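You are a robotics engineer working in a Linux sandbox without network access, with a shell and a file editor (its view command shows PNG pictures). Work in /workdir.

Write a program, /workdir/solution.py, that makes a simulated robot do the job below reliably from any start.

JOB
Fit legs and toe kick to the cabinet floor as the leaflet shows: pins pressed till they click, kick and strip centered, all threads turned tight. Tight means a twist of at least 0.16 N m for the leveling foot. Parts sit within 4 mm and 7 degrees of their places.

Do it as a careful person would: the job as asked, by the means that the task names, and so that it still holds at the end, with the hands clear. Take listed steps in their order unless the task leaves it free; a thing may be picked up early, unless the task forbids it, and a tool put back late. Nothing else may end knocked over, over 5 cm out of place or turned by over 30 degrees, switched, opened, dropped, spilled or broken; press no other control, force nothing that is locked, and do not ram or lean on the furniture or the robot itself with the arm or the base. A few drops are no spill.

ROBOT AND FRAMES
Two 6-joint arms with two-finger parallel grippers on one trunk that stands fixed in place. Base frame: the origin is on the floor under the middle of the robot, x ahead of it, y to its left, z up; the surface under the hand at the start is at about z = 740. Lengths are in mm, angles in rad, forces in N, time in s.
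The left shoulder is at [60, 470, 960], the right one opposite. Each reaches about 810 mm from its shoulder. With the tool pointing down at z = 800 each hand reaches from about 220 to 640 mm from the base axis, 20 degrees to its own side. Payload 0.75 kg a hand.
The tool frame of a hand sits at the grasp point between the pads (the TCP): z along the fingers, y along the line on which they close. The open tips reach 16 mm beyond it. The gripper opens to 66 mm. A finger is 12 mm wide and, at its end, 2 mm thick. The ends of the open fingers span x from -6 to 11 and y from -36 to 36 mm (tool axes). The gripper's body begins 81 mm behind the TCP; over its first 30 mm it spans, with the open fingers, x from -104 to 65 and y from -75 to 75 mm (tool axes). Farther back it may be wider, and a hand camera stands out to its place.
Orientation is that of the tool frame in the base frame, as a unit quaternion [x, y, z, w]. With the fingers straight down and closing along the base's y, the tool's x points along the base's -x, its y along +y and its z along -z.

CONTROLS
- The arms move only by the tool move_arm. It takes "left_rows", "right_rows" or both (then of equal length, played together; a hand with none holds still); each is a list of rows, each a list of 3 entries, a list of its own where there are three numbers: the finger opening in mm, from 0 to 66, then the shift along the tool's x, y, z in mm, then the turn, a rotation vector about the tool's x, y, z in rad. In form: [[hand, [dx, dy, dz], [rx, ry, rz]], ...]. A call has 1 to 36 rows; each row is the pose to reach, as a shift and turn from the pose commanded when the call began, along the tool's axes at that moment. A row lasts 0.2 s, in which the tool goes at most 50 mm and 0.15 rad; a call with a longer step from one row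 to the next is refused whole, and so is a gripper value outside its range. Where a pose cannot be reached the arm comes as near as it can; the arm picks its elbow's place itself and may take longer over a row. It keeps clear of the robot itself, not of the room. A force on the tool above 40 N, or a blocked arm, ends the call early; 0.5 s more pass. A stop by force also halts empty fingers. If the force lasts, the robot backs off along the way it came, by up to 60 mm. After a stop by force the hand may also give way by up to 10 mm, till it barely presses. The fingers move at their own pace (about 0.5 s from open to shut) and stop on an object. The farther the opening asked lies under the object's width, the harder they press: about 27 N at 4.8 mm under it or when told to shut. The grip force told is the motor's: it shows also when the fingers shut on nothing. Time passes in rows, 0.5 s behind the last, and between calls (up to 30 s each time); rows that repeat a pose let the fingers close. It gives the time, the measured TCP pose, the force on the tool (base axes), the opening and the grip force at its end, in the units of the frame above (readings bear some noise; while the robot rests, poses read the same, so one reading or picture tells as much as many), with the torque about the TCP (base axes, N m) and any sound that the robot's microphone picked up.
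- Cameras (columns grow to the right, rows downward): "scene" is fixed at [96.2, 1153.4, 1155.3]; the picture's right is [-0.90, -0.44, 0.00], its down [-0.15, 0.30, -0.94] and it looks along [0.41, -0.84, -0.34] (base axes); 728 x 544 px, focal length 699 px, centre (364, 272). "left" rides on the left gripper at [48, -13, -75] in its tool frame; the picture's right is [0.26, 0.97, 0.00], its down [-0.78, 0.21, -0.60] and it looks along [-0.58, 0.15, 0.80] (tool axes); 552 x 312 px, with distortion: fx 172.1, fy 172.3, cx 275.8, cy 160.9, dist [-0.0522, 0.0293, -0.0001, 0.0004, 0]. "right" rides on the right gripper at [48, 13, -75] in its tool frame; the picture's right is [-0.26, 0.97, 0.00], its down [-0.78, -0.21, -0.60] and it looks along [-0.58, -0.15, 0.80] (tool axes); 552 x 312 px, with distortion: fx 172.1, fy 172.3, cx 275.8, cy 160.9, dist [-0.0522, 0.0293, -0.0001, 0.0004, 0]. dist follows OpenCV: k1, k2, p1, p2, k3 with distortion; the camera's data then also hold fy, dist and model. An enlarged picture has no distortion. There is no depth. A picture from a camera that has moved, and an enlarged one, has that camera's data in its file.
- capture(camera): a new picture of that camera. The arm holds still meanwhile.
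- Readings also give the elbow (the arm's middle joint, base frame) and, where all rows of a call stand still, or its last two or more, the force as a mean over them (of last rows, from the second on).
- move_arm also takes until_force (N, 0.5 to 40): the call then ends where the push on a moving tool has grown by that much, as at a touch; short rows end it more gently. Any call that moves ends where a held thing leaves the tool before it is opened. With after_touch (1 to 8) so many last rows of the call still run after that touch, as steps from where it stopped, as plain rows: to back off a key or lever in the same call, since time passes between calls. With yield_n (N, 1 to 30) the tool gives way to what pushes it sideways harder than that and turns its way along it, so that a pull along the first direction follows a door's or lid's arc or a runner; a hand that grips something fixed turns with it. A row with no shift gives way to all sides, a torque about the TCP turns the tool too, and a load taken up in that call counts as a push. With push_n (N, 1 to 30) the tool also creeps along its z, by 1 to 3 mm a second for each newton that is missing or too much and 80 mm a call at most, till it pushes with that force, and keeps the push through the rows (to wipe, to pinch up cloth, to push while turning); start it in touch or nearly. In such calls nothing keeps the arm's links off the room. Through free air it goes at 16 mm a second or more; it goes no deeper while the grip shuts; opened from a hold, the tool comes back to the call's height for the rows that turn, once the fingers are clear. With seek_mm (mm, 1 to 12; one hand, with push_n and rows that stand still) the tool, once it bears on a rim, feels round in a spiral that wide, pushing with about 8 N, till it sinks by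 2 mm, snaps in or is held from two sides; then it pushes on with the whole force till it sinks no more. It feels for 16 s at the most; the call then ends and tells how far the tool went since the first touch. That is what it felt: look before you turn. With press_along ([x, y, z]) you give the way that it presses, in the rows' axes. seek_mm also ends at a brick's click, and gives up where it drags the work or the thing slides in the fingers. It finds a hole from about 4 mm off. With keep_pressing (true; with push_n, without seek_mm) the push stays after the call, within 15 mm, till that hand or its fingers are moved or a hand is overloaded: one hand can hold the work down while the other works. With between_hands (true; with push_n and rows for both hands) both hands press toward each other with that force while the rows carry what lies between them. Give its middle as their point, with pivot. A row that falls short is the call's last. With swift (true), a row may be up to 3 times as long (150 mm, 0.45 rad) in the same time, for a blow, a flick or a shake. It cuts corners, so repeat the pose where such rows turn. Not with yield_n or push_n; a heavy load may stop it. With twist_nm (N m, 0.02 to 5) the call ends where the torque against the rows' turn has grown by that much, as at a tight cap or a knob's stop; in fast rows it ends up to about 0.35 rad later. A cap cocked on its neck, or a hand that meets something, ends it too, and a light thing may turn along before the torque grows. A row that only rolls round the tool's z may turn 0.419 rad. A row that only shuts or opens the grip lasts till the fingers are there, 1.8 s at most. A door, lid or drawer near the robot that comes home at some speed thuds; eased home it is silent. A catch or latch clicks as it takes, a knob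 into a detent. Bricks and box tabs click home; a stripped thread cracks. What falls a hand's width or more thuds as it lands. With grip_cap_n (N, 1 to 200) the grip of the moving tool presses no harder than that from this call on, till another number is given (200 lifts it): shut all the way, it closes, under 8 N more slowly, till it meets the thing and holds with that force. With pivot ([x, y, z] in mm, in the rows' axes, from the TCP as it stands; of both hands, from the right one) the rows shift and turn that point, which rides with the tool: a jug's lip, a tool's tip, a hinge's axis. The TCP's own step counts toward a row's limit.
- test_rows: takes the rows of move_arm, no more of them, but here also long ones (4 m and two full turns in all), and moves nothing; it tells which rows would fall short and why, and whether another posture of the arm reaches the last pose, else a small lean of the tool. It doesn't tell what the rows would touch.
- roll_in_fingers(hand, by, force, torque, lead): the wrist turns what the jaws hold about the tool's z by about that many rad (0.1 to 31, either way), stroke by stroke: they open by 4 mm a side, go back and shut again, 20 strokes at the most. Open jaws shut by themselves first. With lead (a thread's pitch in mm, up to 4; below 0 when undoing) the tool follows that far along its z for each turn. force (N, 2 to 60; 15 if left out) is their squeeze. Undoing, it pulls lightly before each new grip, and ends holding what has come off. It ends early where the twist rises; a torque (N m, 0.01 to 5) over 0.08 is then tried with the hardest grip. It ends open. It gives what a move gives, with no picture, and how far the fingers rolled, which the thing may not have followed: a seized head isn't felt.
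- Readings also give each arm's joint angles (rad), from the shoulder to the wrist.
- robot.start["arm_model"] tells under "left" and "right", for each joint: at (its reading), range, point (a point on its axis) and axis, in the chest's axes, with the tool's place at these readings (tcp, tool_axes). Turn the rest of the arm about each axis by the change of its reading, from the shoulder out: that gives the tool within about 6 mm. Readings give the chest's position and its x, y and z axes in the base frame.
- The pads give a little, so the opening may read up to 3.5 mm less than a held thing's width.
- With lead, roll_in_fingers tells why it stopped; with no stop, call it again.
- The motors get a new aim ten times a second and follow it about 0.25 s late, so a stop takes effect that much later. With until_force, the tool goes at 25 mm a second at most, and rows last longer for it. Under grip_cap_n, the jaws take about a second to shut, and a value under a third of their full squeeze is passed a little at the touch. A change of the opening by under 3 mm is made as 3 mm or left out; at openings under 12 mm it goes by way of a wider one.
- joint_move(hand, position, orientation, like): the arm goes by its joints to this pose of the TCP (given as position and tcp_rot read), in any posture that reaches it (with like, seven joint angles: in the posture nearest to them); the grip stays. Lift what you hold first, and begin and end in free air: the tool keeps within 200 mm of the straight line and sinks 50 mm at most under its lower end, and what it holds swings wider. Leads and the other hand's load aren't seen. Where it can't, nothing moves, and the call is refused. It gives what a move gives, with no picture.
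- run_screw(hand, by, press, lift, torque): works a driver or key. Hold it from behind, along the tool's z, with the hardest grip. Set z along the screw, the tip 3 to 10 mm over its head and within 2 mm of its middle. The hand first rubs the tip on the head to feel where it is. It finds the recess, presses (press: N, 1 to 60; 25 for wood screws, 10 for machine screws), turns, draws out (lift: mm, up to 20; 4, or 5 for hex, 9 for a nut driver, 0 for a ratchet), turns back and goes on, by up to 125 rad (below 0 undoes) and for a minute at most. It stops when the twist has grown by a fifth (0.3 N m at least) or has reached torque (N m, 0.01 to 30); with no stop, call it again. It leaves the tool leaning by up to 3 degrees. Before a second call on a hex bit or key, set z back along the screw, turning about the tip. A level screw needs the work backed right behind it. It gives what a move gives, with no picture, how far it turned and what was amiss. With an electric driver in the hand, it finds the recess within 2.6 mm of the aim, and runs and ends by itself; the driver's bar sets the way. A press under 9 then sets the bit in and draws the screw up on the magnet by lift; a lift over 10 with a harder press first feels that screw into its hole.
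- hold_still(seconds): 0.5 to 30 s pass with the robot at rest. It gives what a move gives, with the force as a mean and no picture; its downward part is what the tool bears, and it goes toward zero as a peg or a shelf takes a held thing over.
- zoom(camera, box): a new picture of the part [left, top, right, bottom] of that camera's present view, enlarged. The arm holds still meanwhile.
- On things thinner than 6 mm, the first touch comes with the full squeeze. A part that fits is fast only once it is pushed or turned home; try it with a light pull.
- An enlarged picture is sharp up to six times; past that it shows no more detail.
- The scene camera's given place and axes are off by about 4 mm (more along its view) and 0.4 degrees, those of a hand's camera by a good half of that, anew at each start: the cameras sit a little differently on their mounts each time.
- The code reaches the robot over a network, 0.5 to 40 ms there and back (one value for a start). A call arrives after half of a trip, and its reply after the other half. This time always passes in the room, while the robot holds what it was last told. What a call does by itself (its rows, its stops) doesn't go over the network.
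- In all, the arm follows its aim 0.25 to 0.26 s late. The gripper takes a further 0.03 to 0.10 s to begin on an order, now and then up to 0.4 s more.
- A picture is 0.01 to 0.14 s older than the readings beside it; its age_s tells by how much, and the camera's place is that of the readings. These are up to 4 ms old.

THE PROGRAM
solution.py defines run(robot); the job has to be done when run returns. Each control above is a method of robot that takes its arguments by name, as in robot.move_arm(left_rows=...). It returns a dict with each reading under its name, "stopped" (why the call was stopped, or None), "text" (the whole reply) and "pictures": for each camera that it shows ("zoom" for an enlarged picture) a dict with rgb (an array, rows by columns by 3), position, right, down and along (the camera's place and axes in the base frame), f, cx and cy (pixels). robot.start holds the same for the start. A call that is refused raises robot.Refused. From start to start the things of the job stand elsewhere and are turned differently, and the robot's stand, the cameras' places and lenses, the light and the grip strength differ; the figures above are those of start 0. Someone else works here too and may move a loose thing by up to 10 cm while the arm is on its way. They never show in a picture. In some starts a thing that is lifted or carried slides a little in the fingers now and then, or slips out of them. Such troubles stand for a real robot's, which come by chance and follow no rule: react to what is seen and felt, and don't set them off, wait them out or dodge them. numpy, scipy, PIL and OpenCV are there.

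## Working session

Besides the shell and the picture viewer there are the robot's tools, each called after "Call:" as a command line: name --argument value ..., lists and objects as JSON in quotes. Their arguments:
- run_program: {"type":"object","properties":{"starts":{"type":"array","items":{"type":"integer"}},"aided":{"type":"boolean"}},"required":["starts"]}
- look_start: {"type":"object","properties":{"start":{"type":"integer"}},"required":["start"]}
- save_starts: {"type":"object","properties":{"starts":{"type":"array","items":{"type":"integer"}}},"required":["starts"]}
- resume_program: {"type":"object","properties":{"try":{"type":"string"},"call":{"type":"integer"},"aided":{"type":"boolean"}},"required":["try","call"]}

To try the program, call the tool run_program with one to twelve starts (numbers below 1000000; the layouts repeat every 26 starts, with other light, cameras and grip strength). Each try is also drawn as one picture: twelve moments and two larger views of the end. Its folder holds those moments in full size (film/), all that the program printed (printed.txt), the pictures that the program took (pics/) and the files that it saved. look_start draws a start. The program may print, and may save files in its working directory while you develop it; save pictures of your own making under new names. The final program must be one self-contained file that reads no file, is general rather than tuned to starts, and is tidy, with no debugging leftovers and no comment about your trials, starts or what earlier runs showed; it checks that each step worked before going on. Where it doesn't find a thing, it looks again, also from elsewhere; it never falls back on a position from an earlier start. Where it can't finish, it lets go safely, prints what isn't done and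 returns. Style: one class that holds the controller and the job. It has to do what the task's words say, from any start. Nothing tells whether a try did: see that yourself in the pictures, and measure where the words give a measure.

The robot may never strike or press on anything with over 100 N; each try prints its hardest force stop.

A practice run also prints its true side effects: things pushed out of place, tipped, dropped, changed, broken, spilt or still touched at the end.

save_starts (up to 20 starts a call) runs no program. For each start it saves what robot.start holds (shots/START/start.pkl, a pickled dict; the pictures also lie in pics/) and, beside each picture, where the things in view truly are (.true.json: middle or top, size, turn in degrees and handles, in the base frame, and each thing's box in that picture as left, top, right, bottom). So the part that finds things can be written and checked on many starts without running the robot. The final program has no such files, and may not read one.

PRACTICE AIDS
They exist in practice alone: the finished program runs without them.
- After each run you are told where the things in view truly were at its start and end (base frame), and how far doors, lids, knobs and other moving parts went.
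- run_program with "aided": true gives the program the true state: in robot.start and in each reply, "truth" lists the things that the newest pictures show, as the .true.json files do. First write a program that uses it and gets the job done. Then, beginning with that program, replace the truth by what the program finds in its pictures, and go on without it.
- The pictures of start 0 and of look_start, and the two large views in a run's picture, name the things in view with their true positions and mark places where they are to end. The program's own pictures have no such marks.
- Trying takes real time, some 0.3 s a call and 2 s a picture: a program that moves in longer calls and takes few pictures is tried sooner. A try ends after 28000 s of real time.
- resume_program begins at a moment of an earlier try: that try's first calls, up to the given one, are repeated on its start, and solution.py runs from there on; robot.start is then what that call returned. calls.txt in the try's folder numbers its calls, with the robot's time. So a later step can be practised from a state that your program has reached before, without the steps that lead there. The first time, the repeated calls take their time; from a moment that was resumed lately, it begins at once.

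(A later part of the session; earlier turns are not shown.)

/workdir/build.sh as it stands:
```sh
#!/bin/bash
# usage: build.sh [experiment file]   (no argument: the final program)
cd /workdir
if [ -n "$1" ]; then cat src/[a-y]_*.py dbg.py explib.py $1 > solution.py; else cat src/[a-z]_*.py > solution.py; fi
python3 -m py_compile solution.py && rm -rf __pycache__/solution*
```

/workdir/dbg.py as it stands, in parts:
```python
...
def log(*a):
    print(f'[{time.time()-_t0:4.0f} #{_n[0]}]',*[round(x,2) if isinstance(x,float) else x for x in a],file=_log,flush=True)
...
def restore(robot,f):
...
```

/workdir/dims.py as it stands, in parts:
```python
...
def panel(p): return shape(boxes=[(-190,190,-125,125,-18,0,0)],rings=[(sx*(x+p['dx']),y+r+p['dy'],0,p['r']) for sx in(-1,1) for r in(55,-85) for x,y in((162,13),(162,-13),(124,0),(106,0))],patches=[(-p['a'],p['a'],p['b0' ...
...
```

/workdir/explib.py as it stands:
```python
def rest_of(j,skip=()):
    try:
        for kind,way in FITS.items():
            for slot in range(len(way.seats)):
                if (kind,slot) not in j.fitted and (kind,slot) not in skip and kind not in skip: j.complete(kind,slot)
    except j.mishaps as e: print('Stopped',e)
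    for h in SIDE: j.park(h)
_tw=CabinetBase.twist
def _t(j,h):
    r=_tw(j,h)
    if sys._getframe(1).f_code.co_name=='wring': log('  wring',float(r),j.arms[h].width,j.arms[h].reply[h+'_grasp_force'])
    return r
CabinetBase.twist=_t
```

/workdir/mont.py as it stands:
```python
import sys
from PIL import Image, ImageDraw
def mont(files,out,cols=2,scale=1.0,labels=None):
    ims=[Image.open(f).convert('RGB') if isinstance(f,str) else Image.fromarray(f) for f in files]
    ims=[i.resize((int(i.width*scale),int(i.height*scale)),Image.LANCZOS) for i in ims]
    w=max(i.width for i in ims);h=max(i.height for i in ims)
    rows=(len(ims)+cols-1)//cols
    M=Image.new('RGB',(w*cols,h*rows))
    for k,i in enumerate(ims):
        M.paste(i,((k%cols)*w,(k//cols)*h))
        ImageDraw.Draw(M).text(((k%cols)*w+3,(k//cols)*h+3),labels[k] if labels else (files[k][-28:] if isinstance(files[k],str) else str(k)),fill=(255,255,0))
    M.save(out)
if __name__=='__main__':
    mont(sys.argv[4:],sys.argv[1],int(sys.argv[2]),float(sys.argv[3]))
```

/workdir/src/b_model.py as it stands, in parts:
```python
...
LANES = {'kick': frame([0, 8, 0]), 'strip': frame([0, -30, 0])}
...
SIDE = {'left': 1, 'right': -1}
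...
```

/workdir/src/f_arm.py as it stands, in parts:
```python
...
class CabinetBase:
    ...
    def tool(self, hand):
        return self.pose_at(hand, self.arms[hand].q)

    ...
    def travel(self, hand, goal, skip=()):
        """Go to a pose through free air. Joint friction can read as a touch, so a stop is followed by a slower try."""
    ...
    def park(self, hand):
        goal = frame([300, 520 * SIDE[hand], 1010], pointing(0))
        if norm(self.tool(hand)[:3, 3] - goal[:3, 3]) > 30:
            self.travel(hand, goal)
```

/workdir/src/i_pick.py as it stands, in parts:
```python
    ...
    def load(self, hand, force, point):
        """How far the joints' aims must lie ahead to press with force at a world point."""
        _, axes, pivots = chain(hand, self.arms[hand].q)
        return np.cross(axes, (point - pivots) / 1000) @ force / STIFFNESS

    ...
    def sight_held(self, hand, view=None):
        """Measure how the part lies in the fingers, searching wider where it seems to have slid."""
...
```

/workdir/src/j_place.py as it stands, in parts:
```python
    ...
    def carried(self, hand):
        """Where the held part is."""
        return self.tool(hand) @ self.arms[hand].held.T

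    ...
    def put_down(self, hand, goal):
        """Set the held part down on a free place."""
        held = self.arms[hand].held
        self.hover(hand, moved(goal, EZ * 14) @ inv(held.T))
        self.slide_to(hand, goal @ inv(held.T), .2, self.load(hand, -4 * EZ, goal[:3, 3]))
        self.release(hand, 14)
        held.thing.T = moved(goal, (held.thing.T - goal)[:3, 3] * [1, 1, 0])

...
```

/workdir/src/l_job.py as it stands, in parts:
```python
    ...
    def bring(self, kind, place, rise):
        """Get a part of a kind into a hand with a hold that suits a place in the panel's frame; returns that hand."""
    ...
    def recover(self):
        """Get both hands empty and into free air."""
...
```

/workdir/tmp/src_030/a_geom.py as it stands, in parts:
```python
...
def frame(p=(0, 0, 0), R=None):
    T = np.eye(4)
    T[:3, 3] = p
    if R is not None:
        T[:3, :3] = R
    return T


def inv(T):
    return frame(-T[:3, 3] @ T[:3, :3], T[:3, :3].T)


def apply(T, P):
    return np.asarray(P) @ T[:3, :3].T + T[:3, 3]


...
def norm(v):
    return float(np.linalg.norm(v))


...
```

```bash
cd /workdir; awk -F'#' '{split($2,a,"]"); if (a[1]>=366 && a[1]<=392) print}' runs/030_start10/log.txt | cut -c1-140 | head -12; echo; awk -F'#' '{split($2,a,"]"); if (a[1]>=146 && a[1]<=157) print}' runs/032_start2/log.txt | cut -c1-140; echo; tail -12 runs/027_start10/log.txt | cut -c1-200; grep -h "left the tool" runs/*/log.txt runs/*/printed.txt | wc -l; grep -l "left the tool" runs/*/log.txt; cd runs; python3 ../mont.py ../tmp/m.png 3 0.6 030_start10/ov/0370_pin.jpg 032_start2/ov/0150_socket.jpg 032_start5/ov/0169_socket.jpg 032_start5/ov/0814_kick.jpg 032_start6/ov/0772_strip.jpg 032_start5/ov/0478_clip.jpg
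```

```text
[2629 #367] settle [-2.3  3.6 -7.9] trim [  3.  29.  13. -14. -16.  22.]
[2648 #370]   fit pin 0.05 63 [ 0.6 -0.2  0.9  0.   0.  -0.1] sd [ 5  2  9  8 20  8]
[2688 #375]   fit pin 0.84 34 [-0.2  0.   0.2  0.  -0.7  0. ] sd [ 6  2 10  8 18  8]
[2688 #375]   fit socket 0.88 269 [ 1.2 -0.5 -0.9  0.1  0.1  1.1] sd [1 2 3 2 2 2]
[2702 #377] settle [ 0.1 -0.3  0.2] trim [ 2.  1. -4. -8.  3. 12.]
[2704 #378]   fit socket 0.82 138 [ 1.4 -0.7  0.6  0.  -0.   0.1] sd [ 6 26 11  2  2  1]
[2704 #378]   fit pin 0.74 41 [-0.2  0.1  1.   0.  -0.  -0. ] sd [2 6 3 3 3 4]
[2731 #380]   peck True [0. 0.] [ 0.8  0.8 -4.1]
[2745 #381]   sink 0.0 4.49 [ 0.2 -0.2  4.5  0.1  0.3 -0.5] [-6.9  6.4 14.8]
[2778 #387]   fit pin 0.44 49 [ 6.4 -0.8 -0.3 -0.   0.   0. ] sd [ 3  1 11  6  7 50]
[2787 #389] settle [-0.4  0.2 -1.1] trim [ 1.  4. -4. -0.  1.  6.]
[2845 #392] TEXT move_arm heard: snap

[ 906 #147] settle [ 0.  -1.  -1.5] trim [-1.  4. -4.  3. -1. -4.]
[ 916 #150]   fit socket 0.37 307 [ 1.2  0.4 -1.7 -0.1  1.3 -0.6] sd [1 1 2 3 2 2]
[ 942 #154]   fit socket 0.74 295 [ 0.  -0.  -0.2 -0.1  0.   0.1] sd [1 1 2 3 1 1]
[ 942 #154]   fit panel 0.69 196 [-1.2 -1.3  0.2 -0.2  0.1 -0.2] sd [2 1 5 2 2 1]
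[ 948 #156] settle [-0.4 -0.6  1.2] trim [ 3. -3.  2.  2. -5. -2.]
[ 950 #157]   fit panel 0.87 235 [ 1.4  0.4 -0.4  0.  -0.1  0.1] sd [5 9 7 1 1 1]
[ 950 #157]   fit socket 0.8 269 [ 1.2 -0.2  0.2  0.1  0.2  0.1] sd [3 7 5 1 2 1]

    ~~~~~~~~~~^^^^^^^^^^^^^^^^^^^^^^^^^^^^^^^^^^^^^^^^^^^^^^^^^^^^^^^^^^^^^^^^^^^^^^^^^^^^^^^^^^^^^
  File "solution.py", line 1513, in put_down
    self.hover(hand, moved(goal, EZ * 12) @ inv(held.T))
    ~~~~~~~~~~^^^^^^^^^^^^^^^^^^^^^^^^^^^^^^^^^^^^^^^^^^
  File "solution.py", line 1333, in hover
    self.travel(hand, above if self.joints_for(hand, above, .06) is not None else goal, skip)
    ~~~~~~~~~~~^^^^^^^^^^^^^^^^^^^^^^^^^^^^^^^^^^^^^^^^^^^^^^^^^^^^^^^^^^^^^^^^^^^^^^^^^^^^^^
  File "solution.py", line 979, in travel
    raise Trouble('the %s hand was stopped on its way' % hand)
<run_path>.Trouble: the left hand was stopped on its way

[ 455 #98] MB 1020
5
runs/027_start10/log.txt
runs/028_start0/log.txt
runs/030_start0/log.txt
runs/032_start5/log.txt
runs/032_start6/log.txt
```

View /workdir/tmp/m.png

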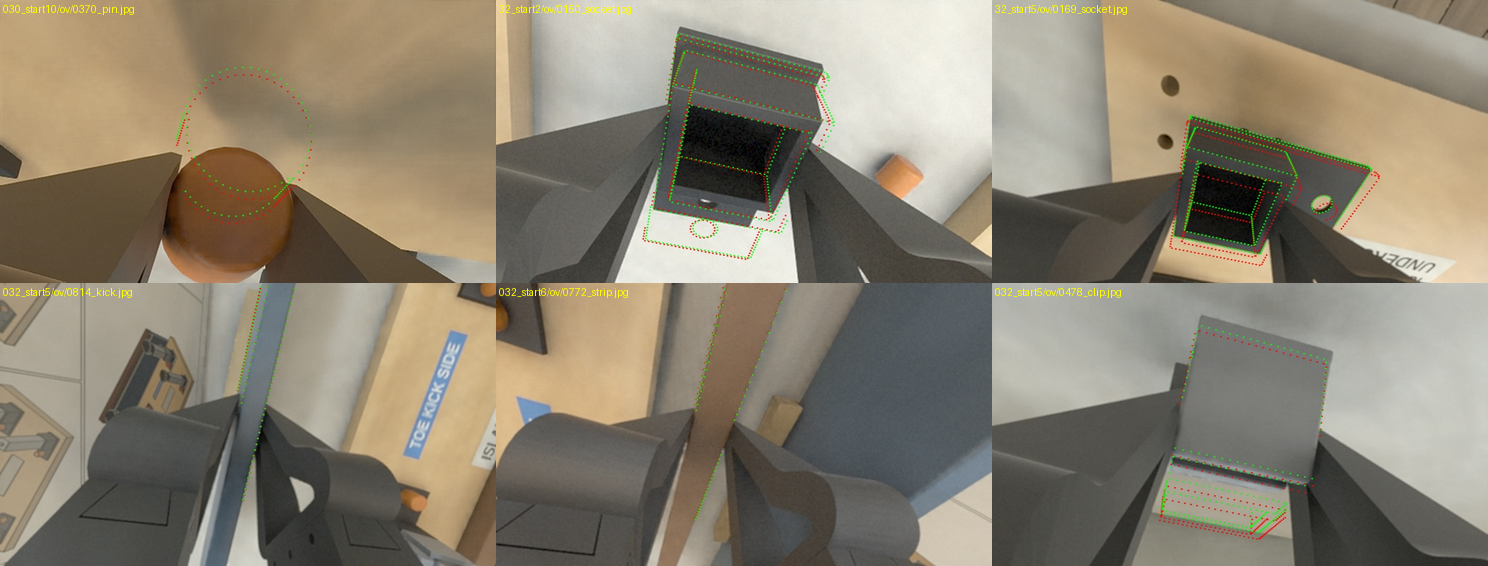

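```bash
cd /workdir; cat >> explib.py <<'E'
def fresh(robot,run='032'):
    for f in glob.glob('/workdir/shots/*/start.pkl'):
        s=pickle.load(open(f,'rb'))
        if norm(np.array(s['left_position'])-robot.start['left_position'])<.5 and norm(np.array(s['right_position'])-robot.start['right_position'])<.5:
            n=f.split('/')[-2];break
    j=restore(robot,'%s_start%s/survey'%(run,n));_n[0]=0;SHOW[0]=1
    for a in j.arms.values(): a.synced=False;a.command=a.read;a.trim*=0;a.opening=66.
    return j
def shot(j,name,cam='scene'):
    cv2.imwrite(name+'.png',np.asarray(j.robot.capture(camera=cam)['pictures'][cam]['rgb'],np.uint8)[...,::-1])
E
cat > exp.py <<'E'
def run(robot):
    j=fresh(robot)
    for kind in ('strip','kick'):
        t=[t for t in j.things if t.kind==kind][0];j.busy=t;lane=LANES[kind] if kind=='kick' else frame([0,-70,0])
        for c in range(3):
            try:
                place=lane@frame([0,25*(c%2),0])
                h=j.bring(kind,place,130);a=j.arms[h]
                T=j.tool(h);log('HELD',kind,c,a.width,a.reply[h+'_grasp_force'],apply(a.held.T,a.held.hold.point))
                j.travel(h,j.panel.T@place@frame([0,0,130])@inv(a.held.T));j.sight_held(h)
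                j.put_down(h,j.panel.T@place);print(kind,c,'ok',end='; ')
            except j.mishaps as e:
                h=[h for h in SIDE if j.arms[h].held]
                print(kind,c,e,[(j.carried(k)[:3,3]-j.arms[k].held.source[:3,3]).round() for k in h],end='; ');j.recover();j.park('left');shot(j,'drop_'+kind);break
    j.park('left');j.park('right')
E
./build.sh exp.py
```

```text
(no output)
```

Call:
run_program --starts '[0,2,3,5,6,10]'

```text
start 0: the program ran to its end; ended at 126 s after 99 calls; force stops 0; side effects: none; picture: runs/033_start0/film.png
truly, at the start (base frame, mm): cabinet floor panel middle [410.0, 203.0, 749.0], turned -94.0 degrees; leg socket middle [308.0, 474.0, 757.0], turned 5.0 degrees; square leg middle [484.0, -93.0, 791.0], turned -161.0 degrees; leg socket middle [422.0, 544.0, 757.0], turned 14.0 degrees; square leg middle [633.0, -152.0, 791.0], turned 103.0 degrees; leg socket middle [519.0, 468.0, 757.0], turned 13.0 degrees; square leg middle [473.0, -192.0, 791.0], turned -84.0 degrees; leg socket middle [630.0, 665.0, 757.0], turned 98.0 degrees; square leg middle [590.0, -90.0, 791.0], turned -6.0 degrees; toe kick clip middle [723.0, 585.0, 754.0], turned -84.0 degrees; toe kick clip middle [583.0, 562.0, 754.0], turned -179.0 degrees; toe kick middle [649.0, 125.0, 786.0], turned -84.0 degrees; sealing strip middle [577.0, 203.0, 748.0], turned -90.0 degrees; locking pin middle [521.0, 545.0, 748.0], turned -152.0 degrees; leveling foot middle [551.0, -169.0, 752.0], turned -69.0 degrees; locking pin middle [680.0, 464.0, 748.0], turned -171.0 degrees
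truly, at the end (base frame, mm): cabinet floor panel middle [410.0, 203.0, 749.0], turned -94.0 degrees; leg socket middle [308.0, 474.0, 757.0], turned 5.0 degrees; square leg middle [484.0, -93.0, 791.0], turned -161.0 degrees; leg socket middle [422.0, 544.0, 757.0], turned 14.0 degrees; square leg middle [633.0, -152.0, 791.0], turned 103.0 degrees; leg socket middle [519.0, 468.0, 757.0], turned 13.0 degrees; square leg middle [473.0, -192.0, 791.0], turned -84.0 degrees; leg socket middle [630.0, 665.0, 757.0], turned 98.0 degrees; square leg middle [590.0, -90.0, 791.0], turned -6.0 degrees; toe kick clip middle [723.0, 585.0, 754.0], turned -84.0 degrees; toe kick clip middle [583.0, 562.0, 754.0], turned -179.0 degrees; toe kick middle [417.0, 202.0, 798.0], turned 86.0 degrees; sealing strip middle [339.0, 207.0, 766.0], turned -94.0 degrees; locking pin middle [521.0, 545.0, 748.0], turned -152.0 degrees; leveling foot middle [551.0, -169.0, 752.0], turned -69.0 degrees; locking pin middle [680.0, 464.0, 748.0], turned -171.0 degrees
strip 0 ok; strip 1 ok; strip 2 ok; kick 0 ok; kick 1 ok; kick 2 ok;

start 2: the program ran to its end; ended at 127 s after 104 calls; force stops 0; side effects: none; picture: runs/033_start2/film.png
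truly, at the start (base frame, mm): cabinet floor panel middle [415.0, 100.0, 749.0], turned -90.0 degrees; leg socket middle [368.0, 367.0, 757.0], turned 3.0 degrees; square leg middle [489.0, -175.0, 791.0], turned -22.0 degrees; leg socket middle [554.0, 592.0, 757.0], turned -174.0 degrees; square leg middle [317.0, -272.0, 791.0], turned -134.0 degrees; leg socket middle [480.0, 373.0, 757.0], turned 60.0 degrees; square leg middle [561.0, -158.0, 791.0], turned 25.0 degrees; leg socket middle [716.0, 232.0, 757.0], turned -91.0 degrees; square leg middle [499.0, -240.0, 791.0], turned -93.0 degrees; toe kick clip middle [565.0, 382.0, 754.0], turned -90.0 degrees; toe kick clip middle [664.0, 411.0, 754.0], turned 110.0 degrees; toe kick middle [631.0, 123.0, 786.0], turned -89.0 degrees; sealing strip middle [578.0, 85.0, 748.0], turned -91.0 degrees; locking pin middle [290.0, 362.0, 748.0], turned 155.0 degrees; leveling foot middle [571.0, -229.0, 752.0], turned -113.0 degrees; locking pin middle [566.0, 466.0, 748.0], turned 42.0 degrees
truly, at the end (base frame, mm): cabinet floor panel middle [415.0, 100.0, 749.0], turned -90.0 degrees; leg socket middle [368.0, 367.0, 757.0], turned 3.0 degrees; square leg middle [489.0, -175.0, 791.0], turned -22.0 degrees; leg socket middle [554.0, 592.0, 757.0], turned -174.0 degrees; square leg middle [317.0, -272.0, 791.0], turned -134.0 degrees; leg socket middle [480.0, 373.0, 757.0], turned 60.0 degrees; square leg middle [561.0, -158.0, 791.0], turned 25.0 degrees; leg socket middle [716.0, 232.0, 757.0], turned -91.0 degrees; square leg middle [499.0, -240.0, 791.0], turned -93.0 degrees; toe kick clip middle [565.0, 382.0, 754.0], turned -90.0 degrees; toe kick clip middle [664.0, 411.0, 754.0], turned 110.0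 degrees; toe kick middle [423.0, 101.0, 798.0], turned -90.0 degrees; sealing strip middle [345.0, 101.0, 766.0], turned -90.0 degrees; locking pin middle [290.0, 362.0, 748.0], turned 155.0 degrees; leveling foot middle [571.0, -229.0, 752.0], turned -113.0 degrees; locking pin middle [566.0, 466.0, 748.0], turned 42.0 degrees
strip 0 ok; strip 1 ok; strip 2 ok; kick 0 ok; kick 1 ok; kick 2 ok;

start 3: the program ran to its end; ended at 131 s after 101 calls; force stops 0; side effects: none; picture: runs/033_start3/film.png
truly, at the start (base frame, mm): cabinet floor panel middle [408.0, 102.0, 749.0], turned -94.0 degrees; leg socket middle [307.0, 358.0, 757.0], turned -12.0 degrees; square leg middle [315.0, -163.0, 791.0], turned -155.0 degrees; leg socket middle [344.0, 426.0, 757.0], turned 1.0 degrees; square leg middle [510.0, -146.0, 791.0], turned 163.0 degrees; leg socket middle [487.0, 373.0, 757.0], turned -37.0 degrees; square leg middle [504.0, -284.0, 791.0], turned -51.0 degrees; leg socket middle [463.0, 632.0, 757.0], turned 22.0 degrees; square leg middle [298.0, -260.0, 791.0], turned -24.0 degrees; toe kick clip middle [679.0, 465.0, 754.0], turned 158.0 degrees; toe kick clip middle [724.0, 341.0, 754.0], turned -5.0 degrees; toe kick middle [660.0, 89.0, 786.0], turned -91.0 degrees; sealing strip middle [607.0, 170.0, 748.0], turned -90.0 degrees; locking pin middle [578.0, 636.0, 748.0], turned -171.0 degrees; leveling foot middle [439.0, -429.0, 752.0], turned -22.0 degrees; locking pin middle [447.0, 478.0, 748.0], turned -154.0 degrees
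truly, at the end (base frame, mm): cabinet floor panel middle [408.0, 102.0, 749.0], turned -94.0 degrees; leg socket middle [307.0, 358.0, 757.0], turned -12.0 degrees; square leg middle [315.0, -163.0, 791.0], turned -155.0 degrees; leg socket middle [344.0, 426.0, 757.0], turned 1.0 degrees; square leg middle [510.0, -146.0, 791.0], turned 163.0 degrees; leg socket middle [487.0, 373.0, 757.0], turned -37.0 degrees; square leg middle [504.0, -284.0, 791.0], turned -51.0 degrees; leg socket middle [463.0, 632.0, 757.0], turned 22.0 degrees; square leg middle [298.0, -260.0, 791.0], turned -24.0 degrees; toe kick clip middle [679.0, 465.0, 754.0], turned 158.0 degrees; toe kick clip middle [724.0, 341.0, 754.0], turned -5.0 degrees; toe kick middle [415.0, 103.0, 798.0], turned -94.0 degrees; sealing strip middle [336.0, 106.0, 766.0], turned 86.0 degrees; locking pin middle [578.0, 636.0, 748.0], turned -171.0 degrees; leveling foot middle [439.0, -429.0, 752.0], turned -22.0 degrees; locking pin middle [447.0, 478.0, 748.0], turned -154.0 degrees
strip 0 ok; strip 1 ok; strip 2 ok; kick 0 ok; kick 1 ok; kick 2 ok;

start 5: the program ran to its end; ended at 99 s after 76 calls; force stops 0; side effects: none; picture: runs/033_start5/film.png
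truly, at the start (base frame, mm): cabinet floor panel middle [391.0, 88.0, 749.0], turned -92.0 degrees; leg socket middle [602.0, 614.0, 757.0], turned 65.0 degrees; square leg middle [370.0, -358.0, 791.0], turned 57.0 degrees; leg socket middle [452.0, 371.0, 757.0], turned -5.0 degrees; square leg middle [474.0, -249.0, 791.0], turned -98.0 degrees; leg socket middle [549.0, 385.0, 757.0], turned -83.0 degrees; square leg middle [520.0, -296.0, 791.0], turned -89.0 degrees; leg socket middle [310.0, 584.0, 757.0], turned -157.0 degrees; square leg middle [434.0, -159.0, 791.0], turned 14.0 degrees; toe kick clip middle [658.0, 373.0, 754.0], turned 79.0 degrees; toe kick clip middle [772.0, 413.0, 754.0], turned 88.0 degrees; toe kick middle [635.0, 99.0, 786.0], turned -90.0 degrees; sealing strip middle [550.0, 65.0, 748.0], turned -90.0 degrees; locking pin middle [371.0, 421.0, 748.0], turned 120.0 degrees; leveling foot middle [317.0, -192.0, 752.0], turned -123.0 degrees; locking pin middle [320.0, 345.0, 748.0], turned -6.0 degrees
truly, at the end (base frame, mm): cabinet floor panel middle [391.0, 88.0, 749.0], turned -92.0 degrees; leg socket middle [602.0, 614.0, 757.0], turned 65.0 degrees; square leg middle [370.0, -358.0, 791.0], turned 57.0 degrees; leg socket middle [452.0, 371.0, 757.0], turned -5.0 degrees; square leg middle [474.0, -249.0, 791.0], turned -98.0 degrees; leg socket middle [549.0, 385.0, 757.0], turned -83.0 degrees; square leg middle [520.0, -296.0, 791.0], turned -89.0 degrees; leg socket middle [310.0, 584.0, 757.0], turned -157.0 degrees; square leg middle [434.0, -159.0, 791.0], turned 14.0 degrees; toe kick clip middle [658.0, 373.0, 754.0], turned 79.0 degrees; toe kick clip middle [772.0, 413.0, 754.0], turned 88.0 degrees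; toe kick middle [398.0, 87.0, 798.0], turned -92.0 degrees; sealing strip middle [319.0, 89.0, 766.0], turned -93.0 degrees; locking pin middle [371.0, 421.0, 748.0], turned 120.0 degrees; leveling foot middle [317.0, -192.0, 752.0], turned -123.0 degrees; locking pin middle [320.0, 345.0, 748.0], turned -6.0 degrees
strip 0 ok; strip 1 the left hand cannot rise [array([-1.,  0., 29.])]; kick 0 ok; kick 1 ok; kick 2 ok;

start 6: the program ran to its end; ended at 115 s after 97 calls; force stops 0; side effects: none; picture: runs/033_start6/film.png
truly, at the start (base frame, mm): cabinet floor panel middle [413.0, 179.0, 749.0], turned -94.0 degrees; leg socket middle [316.0, 439.0, 757.0], turned -71.0 degrees; square leg middle [409.0, -200.0, 791.0], turned 141.0 degrees; leg socket middle [553.0, 707.0, 757.0], turned -21.0 degrees; square leg middle [293.0, -67.0, 791.0], turned 137.0 degrees; leg socket middle [419.0, 438.0, 757.0], turned -4.0 degrees; square leg middle [647.0, -84.0, 791.0], turned -72.0 degrees; leg socket middle [635.0, 547.0, 757.0], turned -95.0 degrees; square leg middle [593.0, -135.0, 791.0], turned 164.0 degrees; toe kick clip middle [459.0, 689.0, 754.0], turned -151.0 degrees; toe kick clip middle [550.0, 503.0, 754.0], turned 127.0 degrees; toe kick middle [643.0, 192.0, 786.0], turned -89.0 degrees; sealing strip middle [581.0, 256.0, 748.0], turned 89.0 degrees; locking pin middle [549.0, 572.0, 748.0], turned -37.0 degrees; leveling foot middle [682.0, -235.0, 752.0], turned -26.0 degrees; locking pin middle [602.0, 638.0, 748.0], turned -146.0 degrees
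truly, at the end (base frame, mm): cabinet floor panel middle [413.0, 179.0, 749.0], turned -94.0 degrees; leg socket middle [316.0, 439.0, 757.0], turned -71.0 degrees; square leg middle [409.0, -200.0, 791.0], turned 141.0 degrees; leg socket middle [553.0, 707.0, 757.0], turned -21.0 degrees; square leg middle [293.0, -67.0, 791.0], turned 137.0 degrees; leg socket middle [419.0, 438.0, 757.0], turned -4.0 degrees; square leg middle [647.0, -84.0, 791.0], turned -72.0 degrees; leg socket middle [635.0, 547.0, 757.0], turned -95.0 degrees; square leg middle [593.0, -135.0, 791.0], turned 164.0 degrees; toe kick clip middle [459.0, 689.0, 754.0], turned -151.0 degrees; toe kick clip middle [550.0, 503.0, 754.0], turned 127.0 degrees; toe kick middle [418.0, 180.0, 798.0], turned 86.0 degrees; sealing strip middle [342.0, 182.0, 766.0], turned 86.0 degrees; locking pin middle [549.0, 572.0, 748.0], turned -37.0 degrees; leveling foot middle [682.0, -235.0, 752.0], turned -26.0 degrees; locking pin middle [602.0, 638.0, 748.0], turned -146.0 degrees
strip 0 ok; strip 1 ok; strip 2 ok; kick 0 ok; kick 1 ok; kick 2 ok;

start 10: the program ran to its end; ended at 69 s after 53 calls; force stops 0; side effects: none; picture: runs/033_start10/film.png
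truly, at the start (base frame, mm): cabinet floor panel middle [397.0, 163.0, 749.0], turned -90.0 degrees; leg socket middle [333.0, 425.0, 757.0], turned 168.0 degrees; square leg middle [510.0, -100.0, 791.0], turned 0.0 degrees; leg socket middle [309.0, 523.0, 757.0], turned 19.0 degrees; square leg middle [476.0, -230.0, 791.0], turned 113.0 degrees; leg socket middle [500.0, 422.0, 757.0], turned 24.0 degrees; square leg middle [377.0, -200.0, 791.0], turned -120.0 degrees; leg socket middle [450.0, 712.0, 757.0], turned 73.0 degrees; square leg middle [323.0, -273.0, 791.0], turned 68.0 degrees; toe kick clip middle [679.0, 446.0, 754.0], turned 156.0 degrees; toe kick clip middle [618.0, 634.0, 754.0], turned -146.0 degrees; toe kick middle [611.0, 174.0, 786.0], turned -97.0 degrees; sealing strip middle [685.0, 197.0, 748.0], turned 88.0 degrees; locking pin middle [435.0, 563.0, 748.0], turned -157.0 degrees; leveling foot middle [308.0, -84.0, 752.0], turned 158.0 degrees; locking pin middle [618.0, 466.0, 748.0], turned -122.0 degrees
truly, at the end (base frame, mm): cabinet floor panel middle [397.0, 163.0, 749.0], turned -90.0 degrees; leg socket middle [333.0, 425.0, 757.0], turned 168.0 degrees; square leg middle [510.0, -100.0, 791.0], turned 0.0 degrees; leg socket middle [309.0, 523.0, 757.0], turned 19.0 degrees; square leg middle [476.0, -230.0, 791.0], turned 113.0 degrees; leg socket middle [500.0, 422.0, 757.0], turned 24.0 degrees; square leg middle [377.0, -200.0, 791.0], turned -120.0 degrees; leg socket middle [450.0, 712.0, 757.0], turned 73.0 degrees; square leg middle [323.0, -273.0, 791.0], turned 68.0 degrees; toe kick clip middle [679.0, 446.0, 754.0], turned 156.0 degrees; toe kick clip middle [618.0, 634.0, 754.0], turned -146.0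 degrees; toe kick middle [405.0, 164.0, 798.0], turned 90.0 degrees; sealing strip middle [685.0, 197.0, 748.0], turned 88.0 degrees; locking pin middle [435.0, 563.0, 748.0], turned -157.0 degrees; leveling foot middle [308.0, -84.0, 752.0], turned 158.0 degrees; locking pin middle [618.0, 466.0, 748.0], turned -122.0 degrees
strip 0 no hand can bring a strip to its place []; kick 0 ok; kick 1 ok; kick 2 ok;
```

```bash
cd /workdir; wc -l src/*.py; cat build.sh
```

```text
   196 src/a_geom.py
   156 src/b_model.py
   188 src/c_vis.py
   241 src/d_find.py
    98 src/e_grasp.py
   210 src/f_arm.py
   222 src/g_look.py
   105 src/h_plan.py
   134 src/i_pick.py
   256 src/j_place.py
    79 src/k_screw.py
   128 src/l_job.py
     4 src/z_run.py
  2017 total
#!/bin/bash
# usage: build.sh [experiment file]   (no argument: the final program)
cd /workdir
if [ -n "$1" ]; then cat src/[a-y]_*.py dbg.py explib.py $1 > solution.py; else cat src/[a-z]_*.py > solution.py; fi
python3 -m py_compile solution.py && rm -rf __pycache__/solution*
```

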